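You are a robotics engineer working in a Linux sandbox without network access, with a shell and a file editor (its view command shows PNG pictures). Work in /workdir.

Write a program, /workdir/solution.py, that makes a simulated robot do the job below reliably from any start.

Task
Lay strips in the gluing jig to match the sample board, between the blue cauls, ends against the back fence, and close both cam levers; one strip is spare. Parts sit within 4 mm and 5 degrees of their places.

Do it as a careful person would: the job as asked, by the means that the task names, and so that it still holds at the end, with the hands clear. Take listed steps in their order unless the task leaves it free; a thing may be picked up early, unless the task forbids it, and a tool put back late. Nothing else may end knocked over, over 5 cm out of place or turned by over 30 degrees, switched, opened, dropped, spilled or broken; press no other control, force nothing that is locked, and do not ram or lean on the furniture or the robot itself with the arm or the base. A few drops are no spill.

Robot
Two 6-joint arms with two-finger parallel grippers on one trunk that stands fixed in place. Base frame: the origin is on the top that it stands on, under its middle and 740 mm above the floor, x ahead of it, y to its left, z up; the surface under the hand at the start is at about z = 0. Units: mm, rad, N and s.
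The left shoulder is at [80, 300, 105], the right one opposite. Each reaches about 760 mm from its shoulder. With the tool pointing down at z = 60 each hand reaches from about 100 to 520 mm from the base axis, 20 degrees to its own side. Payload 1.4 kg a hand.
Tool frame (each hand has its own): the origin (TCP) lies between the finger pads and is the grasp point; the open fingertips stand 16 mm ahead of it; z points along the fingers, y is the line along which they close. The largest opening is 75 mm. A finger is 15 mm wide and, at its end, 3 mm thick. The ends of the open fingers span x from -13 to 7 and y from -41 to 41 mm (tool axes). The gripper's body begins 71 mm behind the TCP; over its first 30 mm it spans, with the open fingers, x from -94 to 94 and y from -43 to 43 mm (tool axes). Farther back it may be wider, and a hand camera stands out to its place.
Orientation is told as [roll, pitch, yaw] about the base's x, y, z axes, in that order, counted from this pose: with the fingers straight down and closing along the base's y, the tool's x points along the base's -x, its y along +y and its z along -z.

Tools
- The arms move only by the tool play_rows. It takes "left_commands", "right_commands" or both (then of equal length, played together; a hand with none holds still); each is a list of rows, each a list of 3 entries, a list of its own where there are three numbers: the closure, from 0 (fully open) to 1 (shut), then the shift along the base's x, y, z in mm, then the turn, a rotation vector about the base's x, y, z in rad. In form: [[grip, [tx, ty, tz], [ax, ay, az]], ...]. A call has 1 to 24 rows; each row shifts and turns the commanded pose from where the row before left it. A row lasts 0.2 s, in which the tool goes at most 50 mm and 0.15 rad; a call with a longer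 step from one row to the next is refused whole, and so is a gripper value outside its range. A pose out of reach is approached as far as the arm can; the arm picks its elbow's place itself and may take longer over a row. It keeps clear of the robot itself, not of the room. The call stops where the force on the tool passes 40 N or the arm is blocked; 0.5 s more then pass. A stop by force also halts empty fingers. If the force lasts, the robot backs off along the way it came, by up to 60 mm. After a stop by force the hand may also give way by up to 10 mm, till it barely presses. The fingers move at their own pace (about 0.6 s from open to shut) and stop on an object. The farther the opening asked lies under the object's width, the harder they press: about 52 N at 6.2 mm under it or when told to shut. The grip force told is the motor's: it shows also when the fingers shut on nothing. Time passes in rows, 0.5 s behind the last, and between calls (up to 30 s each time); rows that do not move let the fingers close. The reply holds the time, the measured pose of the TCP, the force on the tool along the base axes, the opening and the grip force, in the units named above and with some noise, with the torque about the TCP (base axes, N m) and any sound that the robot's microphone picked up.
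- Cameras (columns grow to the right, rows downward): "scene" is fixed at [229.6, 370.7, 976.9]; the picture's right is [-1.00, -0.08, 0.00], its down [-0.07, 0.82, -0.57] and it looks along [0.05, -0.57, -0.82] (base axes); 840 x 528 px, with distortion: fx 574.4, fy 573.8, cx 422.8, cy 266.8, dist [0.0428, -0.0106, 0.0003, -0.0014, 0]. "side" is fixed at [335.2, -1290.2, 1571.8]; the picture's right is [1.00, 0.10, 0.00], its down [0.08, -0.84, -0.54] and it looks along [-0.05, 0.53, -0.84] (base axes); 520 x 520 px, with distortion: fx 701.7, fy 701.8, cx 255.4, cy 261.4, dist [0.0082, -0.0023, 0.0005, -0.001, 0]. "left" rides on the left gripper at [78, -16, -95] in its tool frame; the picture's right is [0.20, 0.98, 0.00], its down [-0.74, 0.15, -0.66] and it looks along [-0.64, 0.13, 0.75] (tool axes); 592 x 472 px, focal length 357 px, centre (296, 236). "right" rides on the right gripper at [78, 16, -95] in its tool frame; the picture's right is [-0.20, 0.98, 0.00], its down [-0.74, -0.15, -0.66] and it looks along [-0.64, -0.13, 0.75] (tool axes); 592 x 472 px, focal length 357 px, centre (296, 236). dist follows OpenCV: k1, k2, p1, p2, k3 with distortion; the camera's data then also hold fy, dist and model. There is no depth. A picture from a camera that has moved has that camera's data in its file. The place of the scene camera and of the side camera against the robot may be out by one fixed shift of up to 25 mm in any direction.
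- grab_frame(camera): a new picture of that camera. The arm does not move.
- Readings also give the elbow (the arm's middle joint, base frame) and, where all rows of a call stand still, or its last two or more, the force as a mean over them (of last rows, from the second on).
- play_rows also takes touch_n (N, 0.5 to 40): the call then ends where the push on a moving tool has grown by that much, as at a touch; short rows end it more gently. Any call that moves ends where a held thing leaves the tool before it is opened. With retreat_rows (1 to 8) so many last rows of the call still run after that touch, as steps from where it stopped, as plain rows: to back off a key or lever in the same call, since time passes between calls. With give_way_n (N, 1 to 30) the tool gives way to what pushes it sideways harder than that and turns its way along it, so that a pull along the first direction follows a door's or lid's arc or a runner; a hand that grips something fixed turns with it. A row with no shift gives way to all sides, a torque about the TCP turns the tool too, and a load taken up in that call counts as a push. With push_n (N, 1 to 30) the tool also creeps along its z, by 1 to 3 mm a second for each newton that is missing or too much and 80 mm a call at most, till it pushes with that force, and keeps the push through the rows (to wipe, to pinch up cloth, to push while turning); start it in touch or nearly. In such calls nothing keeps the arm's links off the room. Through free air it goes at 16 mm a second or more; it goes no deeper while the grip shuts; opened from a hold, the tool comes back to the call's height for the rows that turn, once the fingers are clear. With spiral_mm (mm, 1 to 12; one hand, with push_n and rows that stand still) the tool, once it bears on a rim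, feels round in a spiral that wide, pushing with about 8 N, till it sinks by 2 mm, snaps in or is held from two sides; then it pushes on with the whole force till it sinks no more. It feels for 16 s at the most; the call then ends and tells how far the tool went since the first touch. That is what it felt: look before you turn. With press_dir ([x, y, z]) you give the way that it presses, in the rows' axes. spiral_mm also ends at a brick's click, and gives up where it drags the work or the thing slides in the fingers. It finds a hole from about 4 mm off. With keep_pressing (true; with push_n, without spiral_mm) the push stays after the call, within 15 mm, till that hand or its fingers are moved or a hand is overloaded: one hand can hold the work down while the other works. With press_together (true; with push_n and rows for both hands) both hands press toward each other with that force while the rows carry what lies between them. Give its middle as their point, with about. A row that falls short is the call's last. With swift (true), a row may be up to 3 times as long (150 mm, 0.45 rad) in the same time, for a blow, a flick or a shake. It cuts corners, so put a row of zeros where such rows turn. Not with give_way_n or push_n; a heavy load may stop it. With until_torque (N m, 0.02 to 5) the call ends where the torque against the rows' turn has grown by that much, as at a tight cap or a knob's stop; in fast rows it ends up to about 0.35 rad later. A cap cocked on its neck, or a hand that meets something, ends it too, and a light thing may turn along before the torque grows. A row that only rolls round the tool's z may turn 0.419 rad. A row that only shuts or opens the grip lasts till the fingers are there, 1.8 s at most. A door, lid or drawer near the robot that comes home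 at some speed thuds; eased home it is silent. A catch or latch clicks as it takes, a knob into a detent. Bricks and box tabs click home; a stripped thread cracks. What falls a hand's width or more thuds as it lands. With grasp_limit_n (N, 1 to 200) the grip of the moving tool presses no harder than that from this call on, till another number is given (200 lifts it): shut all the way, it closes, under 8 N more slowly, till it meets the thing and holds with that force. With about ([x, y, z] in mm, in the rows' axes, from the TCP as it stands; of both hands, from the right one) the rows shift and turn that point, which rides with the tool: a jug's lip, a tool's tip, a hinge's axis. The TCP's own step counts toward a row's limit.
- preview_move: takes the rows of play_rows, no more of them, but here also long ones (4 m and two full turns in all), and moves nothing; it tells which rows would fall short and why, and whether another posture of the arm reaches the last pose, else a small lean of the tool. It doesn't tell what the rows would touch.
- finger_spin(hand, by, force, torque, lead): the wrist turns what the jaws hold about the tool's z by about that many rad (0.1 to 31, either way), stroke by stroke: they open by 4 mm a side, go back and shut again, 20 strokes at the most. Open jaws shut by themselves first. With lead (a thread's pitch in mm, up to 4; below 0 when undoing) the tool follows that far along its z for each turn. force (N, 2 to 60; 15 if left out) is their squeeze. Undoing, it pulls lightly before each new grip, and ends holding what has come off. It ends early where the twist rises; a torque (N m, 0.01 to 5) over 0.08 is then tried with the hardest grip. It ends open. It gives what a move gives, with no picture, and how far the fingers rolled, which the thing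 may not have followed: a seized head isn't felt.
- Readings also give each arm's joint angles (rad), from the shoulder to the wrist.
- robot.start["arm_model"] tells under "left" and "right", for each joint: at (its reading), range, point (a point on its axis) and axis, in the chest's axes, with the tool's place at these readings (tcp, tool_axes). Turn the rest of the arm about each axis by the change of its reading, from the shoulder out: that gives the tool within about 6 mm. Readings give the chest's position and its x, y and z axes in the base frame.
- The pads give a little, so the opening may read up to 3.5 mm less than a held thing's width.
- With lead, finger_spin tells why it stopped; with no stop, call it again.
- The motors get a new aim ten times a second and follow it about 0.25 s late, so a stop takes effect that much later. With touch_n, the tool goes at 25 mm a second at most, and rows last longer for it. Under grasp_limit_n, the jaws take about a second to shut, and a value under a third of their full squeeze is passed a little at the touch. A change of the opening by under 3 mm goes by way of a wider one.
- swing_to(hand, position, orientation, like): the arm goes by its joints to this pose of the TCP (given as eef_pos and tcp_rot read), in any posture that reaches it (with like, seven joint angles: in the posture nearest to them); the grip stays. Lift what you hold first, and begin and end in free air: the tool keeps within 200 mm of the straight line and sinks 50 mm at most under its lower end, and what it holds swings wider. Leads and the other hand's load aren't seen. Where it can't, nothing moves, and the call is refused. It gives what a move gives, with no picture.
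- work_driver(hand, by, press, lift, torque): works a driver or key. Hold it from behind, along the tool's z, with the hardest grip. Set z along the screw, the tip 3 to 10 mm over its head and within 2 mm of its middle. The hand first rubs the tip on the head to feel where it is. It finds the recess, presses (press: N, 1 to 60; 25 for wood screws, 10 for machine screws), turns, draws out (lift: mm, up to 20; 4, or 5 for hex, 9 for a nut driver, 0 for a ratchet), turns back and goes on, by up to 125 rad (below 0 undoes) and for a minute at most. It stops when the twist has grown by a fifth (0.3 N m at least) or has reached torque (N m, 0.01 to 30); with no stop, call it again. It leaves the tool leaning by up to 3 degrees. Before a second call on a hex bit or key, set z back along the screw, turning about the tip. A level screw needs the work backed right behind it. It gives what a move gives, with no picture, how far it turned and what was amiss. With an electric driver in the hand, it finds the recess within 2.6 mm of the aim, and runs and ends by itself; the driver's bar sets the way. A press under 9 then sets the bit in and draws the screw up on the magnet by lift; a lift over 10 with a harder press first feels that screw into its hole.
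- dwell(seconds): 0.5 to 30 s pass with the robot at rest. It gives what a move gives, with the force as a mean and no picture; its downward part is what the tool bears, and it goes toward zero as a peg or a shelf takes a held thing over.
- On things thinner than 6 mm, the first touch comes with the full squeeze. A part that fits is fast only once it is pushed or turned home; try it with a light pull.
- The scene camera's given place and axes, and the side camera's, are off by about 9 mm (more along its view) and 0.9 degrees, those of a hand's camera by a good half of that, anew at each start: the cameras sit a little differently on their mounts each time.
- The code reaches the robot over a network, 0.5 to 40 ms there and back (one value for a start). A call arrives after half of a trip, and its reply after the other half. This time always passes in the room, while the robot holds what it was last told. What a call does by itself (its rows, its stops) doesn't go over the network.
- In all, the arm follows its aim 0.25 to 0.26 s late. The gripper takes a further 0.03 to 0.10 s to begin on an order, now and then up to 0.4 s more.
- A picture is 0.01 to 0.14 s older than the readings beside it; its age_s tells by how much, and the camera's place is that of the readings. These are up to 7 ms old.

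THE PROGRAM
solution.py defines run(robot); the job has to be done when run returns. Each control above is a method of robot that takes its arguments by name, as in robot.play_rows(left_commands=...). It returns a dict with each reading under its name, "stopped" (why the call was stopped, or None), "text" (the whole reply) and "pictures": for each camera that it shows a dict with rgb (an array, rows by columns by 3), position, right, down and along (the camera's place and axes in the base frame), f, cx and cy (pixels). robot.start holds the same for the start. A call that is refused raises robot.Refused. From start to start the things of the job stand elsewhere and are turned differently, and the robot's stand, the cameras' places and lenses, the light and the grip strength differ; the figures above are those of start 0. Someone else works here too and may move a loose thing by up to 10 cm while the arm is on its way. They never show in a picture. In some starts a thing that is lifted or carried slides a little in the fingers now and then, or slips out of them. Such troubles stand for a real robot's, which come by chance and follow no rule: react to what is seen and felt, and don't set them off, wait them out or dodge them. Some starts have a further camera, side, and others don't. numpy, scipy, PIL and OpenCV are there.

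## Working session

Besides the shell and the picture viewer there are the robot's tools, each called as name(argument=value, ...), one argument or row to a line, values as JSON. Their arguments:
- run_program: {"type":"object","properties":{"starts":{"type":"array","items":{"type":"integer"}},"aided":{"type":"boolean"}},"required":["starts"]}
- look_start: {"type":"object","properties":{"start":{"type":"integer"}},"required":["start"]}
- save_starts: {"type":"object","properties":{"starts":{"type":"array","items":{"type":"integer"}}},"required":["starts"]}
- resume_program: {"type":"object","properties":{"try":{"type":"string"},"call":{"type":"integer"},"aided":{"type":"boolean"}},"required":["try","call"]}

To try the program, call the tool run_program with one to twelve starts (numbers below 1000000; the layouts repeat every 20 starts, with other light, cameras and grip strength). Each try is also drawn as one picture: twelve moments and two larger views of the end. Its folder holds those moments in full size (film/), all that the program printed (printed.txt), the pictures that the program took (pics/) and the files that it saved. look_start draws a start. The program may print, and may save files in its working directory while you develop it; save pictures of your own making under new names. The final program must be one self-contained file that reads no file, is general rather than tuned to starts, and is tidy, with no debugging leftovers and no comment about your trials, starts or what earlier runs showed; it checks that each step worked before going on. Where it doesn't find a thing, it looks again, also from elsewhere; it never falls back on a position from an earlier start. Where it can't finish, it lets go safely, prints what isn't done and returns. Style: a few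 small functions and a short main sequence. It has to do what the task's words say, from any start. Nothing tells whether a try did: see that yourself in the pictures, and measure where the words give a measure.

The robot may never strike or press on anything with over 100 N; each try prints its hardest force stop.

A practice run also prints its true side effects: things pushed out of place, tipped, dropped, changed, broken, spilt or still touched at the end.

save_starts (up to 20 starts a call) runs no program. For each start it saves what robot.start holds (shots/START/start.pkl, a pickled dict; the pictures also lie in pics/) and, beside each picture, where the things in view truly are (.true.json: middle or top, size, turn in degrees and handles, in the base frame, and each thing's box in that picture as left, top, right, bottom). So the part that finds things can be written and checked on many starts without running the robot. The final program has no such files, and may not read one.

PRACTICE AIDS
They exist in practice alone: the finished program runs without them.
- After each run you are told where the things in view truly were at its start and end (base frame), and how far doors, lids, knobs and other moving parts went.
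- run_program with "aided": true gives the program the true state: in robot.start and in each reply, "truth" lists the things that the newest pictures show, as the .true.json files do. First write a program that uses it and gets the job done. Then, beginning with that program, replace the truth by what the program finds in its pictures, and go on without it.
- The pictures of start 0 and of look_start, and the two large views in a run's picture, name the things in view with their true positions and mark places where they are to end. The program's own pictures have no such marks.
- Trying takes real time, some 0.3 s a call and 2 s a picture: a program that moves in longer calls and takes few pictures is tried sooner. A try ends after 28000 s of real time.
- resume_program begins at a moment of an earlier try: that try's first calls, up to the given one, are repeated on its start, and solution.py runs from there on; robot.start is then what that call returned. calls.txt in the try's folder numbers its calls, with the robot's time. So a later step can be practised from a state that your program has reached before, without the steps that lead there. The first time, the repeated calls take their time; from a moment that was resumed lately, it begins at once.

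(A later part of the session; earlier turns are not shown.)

```bash
cd /workdir/dev; ls; wc -l see.py models.py arm.py bench.py skills.py; ls ../runs | tail -20
```

```text
F.pkl
P.pkl
__pycache__
arm.py
arm1.py
ba.py
bench.py
build.py
cal1.py
cal2.py
cal3.py
calls.py
col1.py
col2.py
col3.py
col3_runs.pkl
col3_shots.pkl
col4.py
col5.py
coldata.pkl
drops.py
e1.py
e2.py
e3.py
e4.py
exp.py
fartest.py
fing.py
fit0.py
fr1.py
harness.py
hcams.pkl
hcams2.pkl
hcams3.pkl
hcams4.pkl
hviews.pkl
hviews18.pkl
hviews19.pkl
jig0.py
kin.py
main.py
mkset.py
mkviews.py
mkviews19.py
models.py
mont.py
rec.py
reg.pkl
scams.pkl
see.py
set_runs.pkl
set_shots.pkl
shorts.py
skills.py
steps.py
sweep.py
t1.py
t10.py
t11.py
t12.py
t13.py
t14.py
t15.py
t16.py
t17.py
t18.py
t19.py
t2.py
t3.py
t4.py
t5.py
t6.py
t7.py
t8.py
t9.py
vis0.py
  356 see.py
  356 models.py
  200 arm.py
  203 bench.py
  569 skills.py
 1684 total
018_start2
018_start3
018_start6
018_start8
019_start1
019_start10
019_start14
019_start16
019_start3
019_start8
020_start1
020_start14
020_start3
020_start7
023_start0
023_start16
023_start17
023_start19
023_start3
023_start8
```

```bash
cd /workdir/dev; cat see.py
```

```text
import re
from collections import Counter
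from functools import cache
from itertools import product

import cv2
import numpy as np
from scipy.spatial import ConvexHull
from scipy.spatial.transform import Rotation

DEG = np.pi / 180

# Colour classes. Each look of a class (lit, shaded, glaring) is a mean and a spread of
# (log R/G, log G/B, log brightness), counted from the colour of the table.
TABLE, PLATE, PALE, BROWN, RED, BLUE, DARK = range(7)
LOOKS = [
    (TABLE, (0, 0, 0), (.04, .055, .25)), (TABLE, (0, .08, -.8), (.055, .1, .45)),
    (PLATE, (.08, -.05, .6), (.035, .045, .3)), (PLATE, (.11, -.02, .1), (.035, .05, .3)),
    (PALE, (.15, .1, .6), (.045, .07, .27)), (PALE, (.19, .18, .2), (.04, .08, .3)), (PALE, (.25, .36, -.1), (.05, .15, .38)),
    (BROWN, (.44, .33, -.35), (.08, .14, .3)), (BROWN, (.49, .64, -1), (.1, .2, .38)),
    (BROWN, (.28, .04, .05), (.08, .08, .32)), (BROWN, (.57, .52, -.05), (.065, .2, .28)), (BROWN, (.61, .9, -.45), (.07, .17, .4)),
    (RED, (1, .55, -.8), (.13, .28, .5)), (RED, (.84, .22, -.2), (.1, .13, .28)), (RED, (.55, 0, .1), (.14, .08, .3)),
    (BLUE, (-.7, -.55, -.4), (.33, .13, .55)), (BLUE, (-.18, -.35, .4), (.14, .1, .3)),
    (DARK, (.08, -.1, -1), (.08, .11, .45)),
]


def turn(vector):
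    return cv2.Rodrigues(np.asarray(vector, float))[0]


def turn_of(matrix):
    return Rotation.from_matrix(matrix[:3, :3]).as_rotvec()


def frame(place, axes=np.eye(3)):
    pose = np.eye(4)
    pose[:3, :3], pose[:3, 3] = axes, place
    return pose


def flat(x, y, yaw=0.0, z=0.0):
    return frame([x, y, z], turn([0, 0, yaw]))


def twist(six):
    return frame(six[:3], turn(six[3:]))


def twists(sixes):
    poses = np.tile(np.eye(4), (len(sixes), 1, 1))
    poses[:, :3, :3], poses[:, :3, 3] = Rotation.from_rotvec(sixes[:, 3:]).as_matrix(), sixes[:, :3]
    return poses


def carry(pose, points):
    return np.asarray(points) @ pose[:3, :3].T + pose[:3, 3]


def heading(pose):
    return np.arctan2(pose[1, 0], pose[0, 0])


inv = np.linalg.inv
norm = np.linalg.norm


class Shape:
    """A convex solid: its face planes and closely spaced points on its edges."""

    def __init__(self, colour, corners):
        self.colour, self.corners = colour, np.array(corners, float)
        hull = ConvexHull(self.corners)
        self.planes = np.unique(hull.equations.round(5), axis=0)
        edges = []
        for i, others in enumerate(hull.neighbors):
            for k, j in enumerate(others):
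                one, two = hull.equations[i, :3], hull.equations[j, :3]
                if i < j and one @ two < .9999:
                    a, b = self.corners[np.delete(hull.simplices[i], k)]
                    n = int(norm(b - a) / 1.5) + 1
                    at = a + np.outer((np.arange(n) + .5) / n, b - a)
                    rest = np.r_[(b - a) / norm(b - a), one, two, norm(b - a) / n]
                    edges.append(np.c_[at, np.tile(rest, (n, 1))])
        self.edges = np.vstack(edges)


def box(colour, xs, ys, zs):
    return Shape(colour, [(x, y, z) for x in xs for y in ys for z in zs])


def drum(colour, x, y, radius, zs):
    return Shape(colour, [(x + radius * np.cos(a), y + radius * np.sin(a), z)
                          for a in np.arange(24) * 15 * DEG for z in zs])


class Body:
    """A rigid thing, placed against its parent, with the covariance of that place."""

    def __init__(self, name, shapes, pose, parent=None):
        self.name, self.shapes, self.pose, self.parent = name, shapes, pose, parent
        self.doubt = np.zeros((6, 6))

    def loosen(self, mm=(0, 0, 0), degrees=(0, 0, 0)):
        self.doubt = self.doubt + np.diag(np.r_[mm, np.multiply(degrees, DEG)] ** 2)
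        return self

    def world(self):
        return self.pose if self.parent is None else self.parent.world() @ self.pose

    def frozen(self):
        return Body(self.name, self.shapes, self.world())

    def rides_on(self, other):
        return self is other or (self.parent is not None and self.parent.rides_on(other))


class Solids:
    """Bodies frozen where they are now, to measure distances to."""

    def __init__(self, bodies):
        planes = [shape.planes @ inv(body.world()) for body in bodies for shape in body.shapes]
        self.planes, self.starts = np.vstack(planes), np.cumsum([0, *map(len, planes[:-1])])

    def clearance(self, points):
        return np.maximum.reduceat(self.planes[:, :3] @ points.T + self.planes[:, 3:], self.starts).min()


class View:
    """One picture, freed of distortion, with the body that stands for its camera."""

    def __init__(self, picture, camera):
        rgb, self.f, self.camera = picture["rgb"], picture["f"], camera
        self.centre = np.array([picture["cx"], picture["cy"]]) - .5
        if "dist" in picture:
            ideal = np.array([[self.f, 0, self.centre[0]], [0, self.f, self.centre[1]], [0, 0, 1]])
            real = ideal.copy()
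            real[1, 1] = picture["fy"]
            rgb = cv2.undistort(rgb, real, np.array(picture["dist"], float), None, ideal)
        self.rgb = cv2.GaussianBlur(rgb.astype(np.float32), (0, 0), .6)
        self.size = np.array(rgb.shape[1::-1])
        r, g, b = cv2.split(np.log(self.rgb + 12))
        self.raw_tone = cv2.merge([r - g, g - b, (r + g + b) / 3])

    def project(self, points):
        """Pixels of points in the base frame; far outside the picture if behind the camera."""
        seen = carry(inv(self.camera.world()), points)
        depth = seen[..., 2:]
        return np.where(depth > 5, self.f * seen[..., :2] / np.maximum(depth, 5) + self.centre, -1e4)

    def inside(self, pixels, border=4):
        return np.all((pixels > border) & (pixels < self.size - 1 - border), axis=-1)

    def rays(self, pixels):
        return np.c_[(pixels - self.centre) / self.f, np.ones(len(pixels))] @ self.camera.world()[:3, :3].T

    def cast(self, pixels, bodies):
        """What each pixel shows: its depth, the body's index (-1 for the table) and the colour."""
        eye, rays = self.camera.world()[:3, 3], self.rays(pixels)
        depth = -eye[2] / np.minimum(rays[:, 2], -1e-3)
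        owner, colour = np.full(len(rays), -1), np.full(len(rays), TABLE)
        for index, body in enumerate(bodies):
            pose = body.world()
            for shape in body.shapes:
                corners = self.project(carry(pose, shape.corners))
                near = np.arange(len(rays))
                if corners.max() < -9e3:
                    continue
                if corners.min() > -9e3:
                    near = near[np.all((pixels >= corners.min(0)) & (pixels <= corners.max(0)), 1)]
                slope = rays[near] @ pose[:3, :3] @ shape.planes[:, :3].T + 1e-12
                meet = -(shape.planes @ inv(pose) @ np.r_[eye, 1]) / slope
                enter = np.where(slope < 0, meet, 0).max(1)
                hit = (enter > 0) & (enter < np.where(slope > 0, meet, 1e9).min(1)) & (enter < depth[near])
                depth[near[hit]], owner[near[hit]], colour[near[hit]] = enter[hit], index, shape.colour
        return depth, owner, colour

    def backdrop(self, bodies):
        """Maps of the depth, the body and the colour that every third pixel should show."""
        pixels = np.mgrid[1:self.size[1]:3, 1:self.size[0]:3][::-1].transpose(1, 2, 0)
        return [values.reshape(pixels.shape[:2]) for values in self.cast(pixels.reshape(-1, 2), bodies)]

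    def classify(self, bodies):
        """Balance the picture on table and jig plate, and give each pixel its class odds."""
        pixels = np.mgrid[4:self.size[0] - 4:8, 4:self.size[1] - 4:8].reshape(2, -1).T
        depth, _, colour = self.cast(pixels, bodies)
        ground = self.camera.world()[:3, 3] + self.rays(pixels) * depth[:, None]
        tone = self.raw_tone[pixels[:, 1], pixels[:, 0]]
        usable = (abs(ground[:, 0] - 350) < 300) & (abs(ground[:, 1]) < 750)
        table = usable & (colour == TABLE) & (abs(tone[:, 0] + .04) < .14) & (abs(tone[:, 1] - .08) < .2)
        table &= (tone[:, 2] > 3.8) & (tone[:, 2] < 5.3)
        plate = (colour == PLATE) & (abs(tone[:, 0]) < .2) & (abs(tone[:, 1]) < .2) & (tone[:, 2] > 4.6)
        votes = np.r_[tone[table], tone[plate] - LOOKS[2][1], np.tile([-.04, .09, 4.55], (20, 1))]
        self.tone = self.raw_tone - np.median(votes, 0).astype(np.float32)
        odds = np.zeros((DARK + 1, *self.tone.shape[:2]), np.float32)
        for colour, mean, spread in LOOKS:
            off = cv2.transform(self.tone, np.c_[np.diag(1 / np.array(spread)), -np.divide(mean, spread)])
            np.maximum(odds[colour], (1 + cv2.transform(off * off, np.full((1, 3), 1 / 8))) ** -5, out=odds[colour])
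        self.odds = odds / (odds.sum(0) + .004)

    def allow_glare(self, bodies):
        """Count white as pale wood away from the jig's plate: in glare, maple looks like it."""
        plate = cv2.dilate((self.backdrop(bodies)[2] == PLATE).astype(np.uint8), np.ones((13, 13)))
        self.odds[PALE] += self.odds[PLATE] * (1 - cv2.resize(plate, tuple(self.size)))

    def tone_at(self, points):
        """The middle tone of the picture at these points of the base frame."""
        pixels = self.project(points)
        x, y = pixels[self.inside(pixels)].round().astype(int).T
        return np.median(self.tone[y, x], 0) if len(x) else np.zeros(3)

    def odds_at(self, colours, pixels, odds=None):
        x, y = (np.clip(pixels[..., i] + .5, 0, self.size[i] - 1).astype(int) for i in (0, 1))
        return (self.odds if odds is None else odds)[colours, y, x]


class Outline:
    """The edge points of the bodies that a view should show, and the colours on their two sides."""

    def __init__(self, view, bodies, spacing=5.0):
        eye, rows = view.camera.world()[:3, 3], []
        for index, body in enumerate(bodies):
            pose = body.world()
            edges = np.vstack([shape.edges for shape in body.shapes])
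            sight = carry(inv(pose), eye) - edges[:, :3]
            one, two = (np.sum(edges[:, k:k + 3] * sight, 1) > 0 for k in (6, 9))
            sharp = np.sum(edges[:, 6:9] * edges[:, 9:12], 1) < .5
            edges = edges[(one != two) | (one & two & sharp)]
            points = carry(pose, edges[:, :3])
            pixels = view.project(points)
            step = view.project(points + edges[:, 3:6] @ pose[:3, :3].T * edges[:, 12:]) - pixels
            length = norm(step, axis=1) * view.inside(pixels)
            keep = np.diff(np.cumsum(np.minimum(length, spacing)) // spacing, prepend=0) > 0
            rows.append(np.c_[points, pixels, step[:, ::-1] * [-1, 1] / (length[:, None] + 1e-9),
                              np.full(len(points), index)][keep])
        rows = np.vstack(rows)
        depth = carry(inv(view.camera.world()), rows[:, :3])[:, 2]
        sides = [view.cast(rows[:, 3:5] + k * rows[:, 5:7], bodies) for k in (-2, 2)]
        shown = view.cast(rows[:, 3:5], bodies)[0] > depth - 1.5
        shown &= (sides[0][1] == rows[:, 7]) | (sides[1][1] == rows[:, 7])
        shown &= (sides[0][2] != DARK) | (sides[1][2] != DARK)
        rows = rows[shown]
        self.points, self.pixels, self.normals = rows[:, :3], rows[:, 3:5], rows[:, 5:7]
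        self.owner = rows[:, 7].astype(int)
        self.colours = [side[2][shown] for side in sides]
        self.view, self.bodies, self.found = view, bodies, np.zeros(len(rows))

    def support(self, *bodies, where=True):
        """How many edge points of these bodies are in view, and the share of them that a fit found."""
        found = self.found[np.isin(self.owner, [self.bodies.index(body) for body in bodies]) & where]
        return len(found), found.sum() / max(len(found), 1)

    def merit(self, body):
        count, share = self.support(body)
        return count * (share - .5)

    def motion(self, mover):
        """How the pixels move with a small twist of the mover: points by 2 by 6."""
        sign = np.array([body.rides_on(mover) for body in self.bodies])[self.owner] * 1.0
        sign -= self.view.camera.rides_on(mover)
        pose, camera = mover.world(), self.view.camera.world()
        axes = pose[:3, :3].T
        spin = np.cross(axes, (self.points - pose[:3, 3])[:, None])
        moves = np.concatenate([np.broadcast_to(axes, spin.shape), spin], 1) @ camera[:3, :3]
        seen = carry(inv(camera), self.points)[:, None]
        shift = (moves[..., :2] - seen[..., :2] / seen[..., 2:] * moves[..., 2:]) * self.view.f / seen[..., 2:]
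        return shift.transpose(0, 2, 1) * sign[:, None, None]

    def edges_near(self, reach):
        """Offsets along each normal, and how well an edge of the expected colours shows there."""
        offsets = np.arange(-reach - 1, reach + 1.1, .5)
        line = self.pixels[:, None] + offsets[:, None] * self.normals[:, None]
        along = self.normals[:, None, ::-1] * [1.3, -1.3]
        profile = sum(cv2.remap(self.view.rgb, (line + k * along).astype(np.float32), None, cv2.INTER_LINEAR,
                                borderMode=cv2.BORDER_REPLICATE) for k in (-1, 0, 1)) / 3
        step = profile[:, 3:] - profile[:, :-3]
        grey = step.mean(2, keepdims=True)
        size = np.sqrt(grey[..., 0] ** 2 + 3 * np.sum((step - grey) ** 2, 2))
        before, size, after = size[:, :-2], size[:, 1:-1], size[:, 2:]
        peak = (size > before) & (size >= after)
        offsets = offsets[2:-3] + .25 + peak * .25 * (after - before) / np.maximum(2 * size - before - after, 1e-6)
        level = profile[:, 2:-3].mean(2) + 25
        merit = peak * np.clip((size / level - .035) / .12, 0, 1)
        line = self.pixels[:, None] + offsets[..., None] * self.normals[:, None]
        for k, colours in zip((-2.5, 2.5), self.colours):
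            merit = merit * (.25 + .75 * np.sqrt(self.view.odds_at(colours[:, None], line + k * self.normals[:, None])))
        return offsets, merit


def climb(merit, start):
    """The best of ever closer random tries; merit(tries, stage) is weighed against a unit normal about zero."""
    rng = np.random.default_rng(0)
    mean, spread, best = start, 1.4 * np.eye(len(start)), start
    for stage, count in enumerate((1500, 500, 400, 300, 300)):
        tries = np.r_[[best], mean + rng.normal(size=(count, len(start))) @ spread.T]
        elite = tries[np.argsort(.5 * np.sum(tries ** 2, 1) - merit(tries, stage))[:25]]
        best, mean = elite[0], (elite[0] + elite.mean(0)) / 2
        spread = np.linalg.cholesky(np.cov(elite.T) * 1.5 + 1e-4 * np.eye(len(start)))
    return best


def match_colours(outline, motion, start):
    """The step of one mover that best lays the outline's colours on the picture's."""
    use = np.flatnonzero((outline.colours[0] != outline.colours[1]) & (np.abs(motion).sum((1, 2)) > 0))
    use = use[::len(use) // 400 + 1]

    def merit(tries, stage):
        at = outline.pixels[use] + np.einsum("nik,tk->tni", motion[use], tries - start, optimize=True)
        one, two = (outline.view.odds_at(colours[use], at + way * max(6 - stage, 2.5) * outline.normals[use])
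                    for way, colours in zip((-1, 1), outline.colours))
        return (one + two + 2 * one * two).sum(1) * 20 / max(len(use), 60)

    return climb(merit, start) if len(use) > 7 else start


def fit(view, bodies, movers):
    """Move the movers, within their doubt, till the bodies' edges lie on the picture's; give the outline."""
    roots = []
    for mover in movers:
        size, axes = np.linalg.eigh(mover.doubt)
        roots.append(axes[:, size > 1e-9] * np.sqrt(size[size > 1e-9]))
    spans = np.split(np.arange(sum(root.shape[1] for root in roots)), np.cumsum([r.shape[1] for r in roots])[:-1])
    starts, state = [mover.pose for mover in movers], np.zeros(spans[-1][-1] + 1)

    def settle():
        for mover, start, root, span in zip(movers, starts, roots, spans):
            mover.pose = start @ twist(root @ state[span])
        return Outline(view, bodies)

    outline = settle()
    for mover, root, span in zip(movers, roots, spans):
        motion = outline.motion(mover) @ root
        if np.abs(motion).max(initial=0) > 3:
            state[span] = match_colours(outline, motion, state[span])
            outline = settle()
    for widths in ((4, 3, 3, 2), (2, 2, 1.5, 1), (1, 1, .8)):
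        outline = settle()
        if len(outline.owner) < 5:
            return outline
        slope = np.hstack([np.einsum("ni,nik->nk", outline.normals, outline.motion(mover) @ root)
                           for mover, root in zip(movers, roots)])
        offsets, merit = outline.edges_near(3 * widths[0])
        base = state.copy()
        for width in widths:
            miss = offsets - (slope @ (state - base))[:, None]
            weight = merit * np.exp(-.5 * (miss / width) ** 2)
            total = weight.sum(1)
            outline.found = total / (total + .1)
            miss = (weight * miss).sum(1) / (total + 1e-9)
            weighted = slope.T * outline.found / (2 + width ** 2)
            firmness = weighted @ slope + np.eye(len(state))
            state += np.linalg.solve(firmness, weighted @ miss - state)
    for mover, start, root, span in zip(movers, starts, roots, spans):
        mover.pose = start @ twist(root @ state[span])
        mover.doubt = root @ inv(firmness)[np.ix_(span, span)] @ root.T
    return outline
```

```bash
cd /workdir/dev; cat models.py
```

```text
# ---------------------------------------------------------------- the things

LENGTH = 200
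KINDS = {  # colour, width, height
    "caul": (BLUE, 20, 40), "maple": (PALE, 16, 22), "padauk": (RED, 16, 22),
    "narrow walnut": (BROWN, 16, 22), "wide walnut": (BROWN, 30, 22), "cherry": (BROWN, 34, 22),
}
STRIPE_TONES = {  # in the sample, counted from maple
    "maple": (0, 0, 0), "padauk": (.77, .5, -1.15), "cherry": (.4, .44, -.69),
    "wide walnut": (.3, .36, -1.13), "narrow walnut": (.3, .36, -1.13),
}
BOARD = 190
AXIS = np.outer(np.linspace(-90, 90, 37), [1, 0, 0])
# The jig's frame has its origin under the near cam's pivot, x toward the back fence, y toward the side fence.
BED, BACK_FENCE, SIDE_FENCE = 12, 152, 276
LEVER_OPEN, LEVER_SHUT, LEVER_LENGTH = -80 * DEG, -180 * DEG, 63.2


class Part(Body):
    """A strip or caul; its frame has x along it, z through its upper face and the origin in its middle."""

    def __init__(self, name, pose, on_side=False, askew=False):
        super().__init__(name, [], pose)
        self.on_side, self.askew, self.measured, self.seated = on_side, askew, False, False
        self.nudges = self.relays = 0
        self.rename(name)

    def rename(self, name):
        self.name, (self.colour, *sizes) = name, KINDS[name]
        self.width, self.height = sizes[::-1] if self.on_side else sizes
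        self.shapes = [box(self.colour, *[(-size / 2, size / 2) for size in (LENGTH, self.width, self.height)])]

    def turn_frame(self, vector):
        """Turn the frame by a quarter or half turn; the part itself stays as it is."""
        axes = turn(vector)
        self.pose = self.pose @ frame([0, 0, 0], axes)
        self.doubt = np.kron(np.eye(2), axes.T) @ self.doubt @ np.kron(np.eye(2), axes)
        self.on_side ^= bool(abs(axes[2, 2]) < .5)
        self.rename(self.name)

    def face_up(self):
        self.turn_frame([-np.round(np.arctan2(*self.pose[2, 1:3]) / (90 * DEG)) * 90 * DEG, 0, 0])

    def lay_level(self, level):
        world = self.world()
        self.pose, self.parent = flat(*world[:2, 3], heading(world), level + self.height / 2), None
        self.doubt, self.askew = np.zeros((6, 6)), False
        self.loosen((3, 2, 0), (0, 0, 1))

    def unsettle(self, mm):
        """Allow for the part to be off by about so much in the ways that it is free to move."""
        return self.loosen((1.5 * mm, mm, .4 * mm * self.askew), (mm * self.askew, .2 * mm * self.askew, .4 * mm))


def may_be(part, other, mm):
    """Whether two parts may be the same one, by their colour and place."""
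    return part.colour == other.colour and norm((part.pose - other.pose)[:2, 3]) < mm


def make_jig(pose):
    """The jig and its two cam levers."""
    jig = Body("jig", [box(PLATE, (-64, 176), (-64, 300), (0, BED)),
                       box(PALE, (-64, 176), (SIDE_FENCE, 300), (BED, 40)),
                       box(PALE, (BACK_FENCE, 176), (41, SIDE_FENCE), (BED, 26))], pose)
    lever = [drum(PALE, -1.1, -16.9, 28, (15, 35)), box(PALE, (-12, 73.7), (-8.4, 8.4), (37.4, 45)),
             drum(RED, LEVER_LENGTH, 0, 8.9, (45, 80))]
    return [jig] + [Body("lever", lever, flat(x, 0, LEVER_OPEN), jig) for x in (0, 110)]


def make_sample(jig):
    """The sample board, x up its slope and z out of its face, and its stand behind the back fence."""
    stand = Body("stand", [box(PALE, (-89, 65), (-80, 80), (0, 30)), box(PALE, (-89, -54), (-80, 80), (30, 51)),
                           box(PALE, (30, 62), (-65, 65), (30, 150))], flat(365, 161), jig)
    board = [box(BROWN, (-100, 100), (-BOARD / 2, BOARD / 2), (-11, 11))]
    return [stand, Body("sample", board, frame([0, 0, 125], turn([0, -65 * DEG, 0])), stand)]


def make_fingers(tool, opening):
    tip = [(7.6, -.7, 11), (7.6, 2.2, 11), (-4, -.7, 11), (-4, 2, 11)]
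    knee = [(7.3, -.3, -11.4), (7.3, 5.7, -11.4), (-23, -.3, -11.4)]
    root = [(8.3, 4.6, -56.4), (8.3, 23.2, -56.4), (-65.8, 3.2, -56.4),
            (8.3, 4.6, -80), (8.3, 22.3, -80), (-75.8, 3.2, -80)]
    return Body("fingers", [Shape(DARK, np.add(corners, [0, opening / 2, 0]) * [1, side, 1])
                            for side in (-1, 1) for corners in (tip + knee, knee + root)], np.eye(4), tool)


# ---------------------------------------------------------------- finding things in a picture

CELL = 4
FLOOR = np.mgrid[-100:800:CELL, -900:900:CELL].transpose(1, 2, 0).astype(float)


def floor_map(view, image, z):
    """A picture's values as they lie on the level z, in the cells of FLOOR."""
    pixels = view.project(np.dstack([FLOOR, np.full(FLOOR.shape[:2], z)])).astype(np.float32)
    return cv2.remap(image, pixels, None, cv2.INTER_LINEAR)


def patch(length, width, yaw):
    """A filter that averages a floor map over a turned rectangle."""
    reach = int(np.hypot(length, width) / 2 / CELL) + 1
    x, y = np.mgrid[-reach:reach + 1, -reach:reach + 1] * CELL
    along, across = x * np.cos(yaw) + y * np.sin(yaw), y * np.cos(yaw) - x * np.sin(yaw)
    return (np.clip((length / 2 - abs(along)) / CELL + .5, 0, 1)
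            * np.clip((width / 2 - abs(across)) / CELL + .5, 0, 1)).astype(np.float32)


def ringed(length, width, ends, sides, yaw):
    """Filters for the mean over a rectangle, over the bands at its ends and over those at its sides."""
    size = len(patch(length + 2 * ends, width + 2 * sides, yaw))
    core, longer, wider = (np.pad(p, (size - len(p)) // 2) for p in (
        patch(length, width, yaw), patch(length + 2 * ends, width, yaw), patch(length, width + 2 * sides, yaw)))
    return [p / p.sum() for p in (core, longer - core, wider - core)]


def peaks(scores, yaws, least, count, apart):
    """The best places (x, y, yaw) in a stack of floor maps, one map for each yaw."""
    best, yaw = np.max(scores, 0), np.array(yaws)[np.argmax(scores, 0)]
    found = []
    while len(found) < count and best.max() > least:
        at = np.unravel_index(best.argmax(), best.shape)
        found.append((best[at], *FLOOR[at], yaw[at]))
        local = (FLOOR - FLOOR[at]) @ turn([0, 0, yaw[at]])[:2, :2]
        best[np.all(abs(local) < apart, axis=2)] = -1
    return found


def find_jig(view):
    """The jig and its levers, if the picture shows them."""
    plate = floor_map(view, view.odds[PLATE] + view.odds[PALE], BED)
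    table = floor_map(view, view.odds[TABLE], 0)
    yaws, scores = np.arange(-30, 31, 10) * DEG, []
    for yaw in yaws:
        core, ends, sides = ringed(240, 364, 28, 28, yaw)
        scores.append(cv2.filter2D(plate - table, -1, core) + cv2.filter2D(table, -1, (ends + sides) / 2))
    best, least = None, .5
    for _, x, y, yaw in peaks(scores, yaws, .5, 3, (50, 50)):
        bodies = make_jig(flat(x, y, yaw) @ flat(-56, -118))
        for mm, degrees in ((20, 6), (5, 1.5)):
            bodies[0].loosen((mm, mm, mm / 3), (degrees / 10, degrees / 10, degrees))
            count, share = fit(view, bodies, bodies[:1]).support(*bodies)
        if count > 100 and share > least:
            best, least = bodies, share
    return best


def read_sample(view, board):
    """The kinds of strip across the sample board, and by how much the next best reading is worse."""
    tones = np.array([view.tone_at(carry(board.world(), [(x, y, 11) for x in range(-60, 90, 5)]))
                      for y in np.arange(BOARD / 2 - .5, -BOARD / 2, -1)])
    tones -= np.median(tones[tones[:, 2] >= np.percentile(tones[:, 2], 80)], 0)
    readings = {0: [(0, [])]}
    for start in range(BOARD):
        for name, tone in STRIPE_TONES.items() if start in readings else ():
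            end = start + KINDS[name][1]
            off = (tones[start + 4:end - 4] - tone) / (.09, .3, .35)
            misfit = np.minimum(np.sum(off ** 2, 1), 9).mean() * (end - start) + 16 if end <= BOARD else np.inf
            longer = [(cost + misfit, names + [name]) for cost, names in readings[start]]
            readings[end] = sorted(readings.get(end, []) + longer)[:2]
    (best, names), (second, _) = readings[BOARD]
    return (second - best) * (best < 3.5 * BOARD), names


def cover(view, bodies, part, colours):
    """The mean odds of some colours where the picture should show a part, and the share of it in view."""
    points = carry(part.world(), np.mgrid[-.47:.47:40j, -.25:.25:2j, -.25:.25:2j].reshape(3, -1).T
                   * [LENGTH, part.width, part.height])
    pixels = view.project(points)
    pixels = pixels[view.inside(pixels)]
    pixels = pixels[view.cast(pixels, bodies)[1] == bodies.index(part)]
    return sum(view.odds_at(colour, pixels).sum() for colour in colours) / max(len(pixels), 1), len(pixels) / len(points)


def looks_real(view, outline, part):
    """Whether a fitted part shows its own colour, sharp edges and an end."""
    filled, shown = cover(view, outline.bodies, part, [part.colour])
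    local = carry(inv(part.world()), outline.points)
    ends = [outline.support(part, where=way * local[:, 0] > LENGTH / 2 - 1) for way in (-1, 1)]
    end = max(share if count > 1 else 0 for count, share in ends)
    return shown > .3 and filled > .4 and outline.support(part)[1] > .55 and end > .3


def stands_free(view, bodies, part):
    """Whether the table shows beside a part, as it doesn't beside a piece of the room."""
    beside = []
    for way in (-1, 1):
        pixels = view.project(carry(part.world(), [(x, way * (part.width / 2 + d), -part.height / 2)
                                                   for x in range(-90, 91, 10) for d in (4, 8, 14, 22, 30)]))
        pixels = pixels[view.inside(pixels)]
        pixels = pixels[view.cast(pixels, bodies)[2] == TABLE]
        beside.append(view.odds_at(TABLE, pixels).mean() if len(pixels) > 5 else 1)
    return min(beside) > .12


def explained(view, bodies, part):
    """How many more pixels have the expected colour with a part among the bodies than without it."""
    corners = view.project(carry(part.world(), part.shapes[0].corners))
    low, high = np.clip([corners.min(0), corners.max(0)], 0, view.size - 1).astype(int)
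    pixels = np.mgrid[low[0]:high[0]:2, low[1]:high[1]:2].reshape(2, -1).T
    without, with_it = (view.odds_at(view.cast(pixels, bodies + more)[2], pixels).sum() for more in ([], [part]))
    return with_it - without


def coverage(view, bodies, colour):
    """A function that tells, for many poses of a part, how much of its colour it covers that the bodies leave open."""
    depth, _, colours = view.backdrop(bodies)
    odds = view.odds[:, 1::3, 1::3]
    gain = odds[colour] - np.take_along_axis(odds, colours[None], 0)[0]
    grids = [np.mgrid[-.5:.5:2j, -.25:.25:2j, -.25:.25:2j], np.mgrid[-.48:.48:25j, -.5:.5:2j, -.33:.33:3j],
             np.mgrid[-.48:.48:25j, -.33:.33:3j, -.5:.5:2j]]
    points = np.vstack([grid.reshape(3, -1).T for grid in grids])

    def covered(part, poses):
        size, poses = np.array([LENGTH, part.width, part.height]), inv(view.camera.world()) @ poses
        patches = np.sign(points) * (abs(points) > .49) * size.prod() / size / [4, 75, 75]
        axes = poses[:, :3, :3].transpose(0, 2, 1)
        seen = points * size @ axes + poses[:, None, :3, 3]
        far = np.maximum(seen[..., 2], 20)
        pixels = view.f * seen[..., :2] / far[..., None] + view.centre
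        x, y = (np.clip(pixels[..., i] / 3, 0, gain.shape[1 - i] - 1).astype(int) for i in (0, 1))
        area = np.maximum(-np.sum(patches @ axes * seen, 2), 0) * 170 ** 2 / far ** 3
        return np.sum(area * gain[y, x] * view.inside(pixels) * (far < depth[y, x] + 4), 1) / 40

    return covered


def relocate(view, bodies, part):
    """Look for a part farther afield than a fit does, and move it if its edges show better there."""
    spread = np.array((35, 0, 5, 0, 8 * DEG, 0) if part.parent else (35, 12, 0, 0, 0, 4 * DEG))
    covered = coverage(view, [body for body in bodies if body is not part], part.colour)
    step = spread * climb(lambda tries, _: covered(part, part.world() @ twists(tries * spread)), np.zeros(6))
    if norm(step * [1, 1, 1, 20, 100, 100]) < 5:
        return False
    old = fit(view, bodies, [part]).merit(part), part.pose, part.doubt
    part.pose, part.doubt = part.pose @ twist(step), np.diag((spread / 4) ** 2)
    if fit(view, bodies, [part]).merit(part) > old[0] + 3:
        return True
    _, part.pose, part.doubt = old
    return False


def identify(view, bodies, part):
    """Make a brown strip the kind whose width and tone fit the picture best."""
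    if part.colour != BROWN or part.measured:
        return
    others, rivals = [body for body in around(bodies, part.pose) if body is not part], []
    redness = np.clip(view.tone_at(carry(part.pose, AXIS + [0, 0, 11])) @ (10.7, -1.6, 1.7) - 4.45, -1, 1)
    for name, favour in (("narrow walnut", 1), ("wide walnut", 1), ("cherry", 1 + .3 * redness)):
        rival = Part(name, part.pose).loosen((4, 5, 0), (0, 0, 1.5))
        fit(view, others + [rival], [rival])
        rivals.append((favour * explained(view, others, rival), name, rival.pose))
    _, name, pose = max(rivals)
    if name != part.name:
        part.pose = pose
        part.rename(name)


def guess_places(view, bodies, names, levels):
    """Where the picture shows a strip's length of colour that the bodies don't explain, the likeliest first."""
    _, owner, colours = view.backdrop(bodies)
    fixtures = [index for index, body in enumerate(bodies) if body.name in ("stand", "sample", "fingers")]
    yaws, guesses = np.arange(0, 180, 5) * DEG, []
    for name, level in product(names, levels):
        colour, width, height = KINDS[name]
        known = cv2.dilate(((colours == colour) | np.isin(owner, fixtures)).astype(np.uint8), np.ones((2, 2)))
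        odds = view.odds[colour] * (1 - cv2.resize(known, tuple(view.size)))
        maps = [floor_map(view, odds, level + z) for z in (2, height / 2, height - 2)]
        solid = (np.min(maps, 0) + np.mean(maps, 0)) / 2
        if cv2.blur(solid, (3, 3)).max() > .5:
            filters = [ringed(LENGTH, width, 14, 8, yaw) for yaw in yaws]
            scores = [cv2.filter2D(solid, -1, core - .6 * ends - .6 * sides) for core, ends, sides in filters]
            guesses += [(score, name, flat(x, y, yaw, level + height / 2))
                        for score, x, y, yaw in peaks(scores, yaws, .2, 7, (150, 14))
                        if 20 < x < 720 and abs(y) < 800]
    return [guess[1:] for guess in sorted(guesses, key=lambda guess: -guess[0])]


def around(bodies, pose):
    return [body for body in bodies if not isinstance(body, Part) or norm(body.world()[:3, 3] - pose[:3, 3]) < 230]


def find_parts(view, bodies):
    """The parts that a picture shows standing on the table, besides the known bodies."""
    found = []
    for name, pose in guess_places(view, bodies, ("caul", "maple", "padauk", "narrow walnut", "wide walnut"), [0]):
        part, near = Part(name, pose).loosen((12, 4, 0), (0, 0, 2)), around(bodies + found, pose)
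        if Solids(near).clearance(carry(pose, AXIS * .8 - [0, 0, 4])) > 4 \
                and looks_real(view, fit(view, near + [part], [part]), part):
            identify(view, near, part)
            found.append(part)
    return [part for part in found if stands_free(view, bodies + found, part)]


def terrain(bodies):
    """How high the bodies stand over each square millimetre of FLOOR."""
    heights = np.zeros(np.multiply(FLOOR.shape[:2], CELL), np.float32)
    solids = [carry(body.world(), shape.corners) for body in bodies for shape in body.shapes]
    for corners in sorted(solids, key=lambda corners: corners[:, 2].max()):
        outline = cv2.convexHull((corners[:, :2] - FLOOR[0, 0])[:, ::-1].round().astype(np.int32))
        cv2.fillConvexPoly(heights, outline, corners[:, 2].max())
    return cv2.erode(heights, np.ones((5, 5)))


def resting(part, heights, places):
    """The poses in which a part lies on the heights, one for each row of x, y, yaw and roll."""
    along, slopes = np.linspace(-99, 99, 19), np.linspace(-.4, .4, 41)
    section = np.mgrid[0:1, -.5:.5:3j, -.5:.5:3j].reshape(3, -1).T * [0, part.width, part.height]
    axes = Rotation.from_euler("ZX", places[:, 2:]).as_matrix().transpose(0, 2, 1)
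    points = (np.outer(along, [1, 0, 0])[:, None] + section) @ axes[:, None]
    x, y = (np.clip(points[..., i] + places[:, i, None, None] - FLOOR[0, 0, i], 0, heights.shape[i] - 1).astype(int)
            for i in (0, 1))
    needed = (heights[x, y] - points[..., 2]).max(2)
    levels = (needed[:, None] - np.outer(slopes, along)).max(2)
    spins = Rotation.from_euler("ZYX", np.c_[places[:, 2], -np.arctan(slopes[levels.argmin(1)]), places[:, 3]])
    return twists(np.c_[places[:, :2], levels.min(1), spins.as_rotvec()])


def find_stray(views, bodies, name, guesses):
    """A part near one of the guesses, lying on whatever and however, and in how many of the views it shows so."""
    heights, rivals = terrain(bodies), []
    covers = [coverage(view, bodies + [view.fingers], KINDS[name][0]) for view in views]
    for roll, play in ((0, 0), (90, 0), (45, 15), (-45, 15)):
        part, spread = Part(name, np.eye(4)), np.array([16, 8, 3 * DEG, play * DEG])

        def poses(guess, tries):
            places = carry(guess, tries[:, :3] * spread[:3] * [1, 1, 0])[:, :2]
            return resting(part, heights, np.c_[places, tries[:, 2:] * spread[2:] + [heading(guess), roll * DEG]])

        def merit(poses):
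            return sum(covered(part, poses) for covered in covers)

        tried = np.vstack([poses(guess, climb(lambda tries, _: merit(poses(guess, tries)), np.zeros(4))[None])
                           for guess in guesses])
        part.pose = tried[merit(tried).argmax()]
        part.face_up()
        part.askew = part.pose[2, 2] < .9995
        near = around(bodies, part.pose)
        outlines = [fit(view, near + [view.fingers, part], [part.unsettle(1.5)]) for view in views]
        seen = sum(looks_real(view, outline, part) and covered(part, part.pose[None])[0] > 8
                   for view, outline, covered in zip(views, outlines, covers))
        rivals.append((merit(tried).max() + sum(outline.merit(part) for outline in outlines) - 2 * play, seen, part))
    return max(rivals, key=lambda rival: rival[0])[:0:-1]


def read_lever(view, bodies, lever):
    """Turn a lever to the angle at which the picture shows it; true if it does."""
    best, most = lever.pose, 5
    for angle in np.linspace(LEVER_OPEN, LEVER_SHUT, 6):
        lever.pose, lever.doubt = flat(*lever.pose[:2, 3], angle), np.zeros((6, 6))
        merit = fit(view, bodies, [lever.loosen(degrees=(0, 0, 7))]).merit(lever)
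        if merit > most:
            best, most = lever.pose, merit
    lever.pose = best
    return most > 5
```

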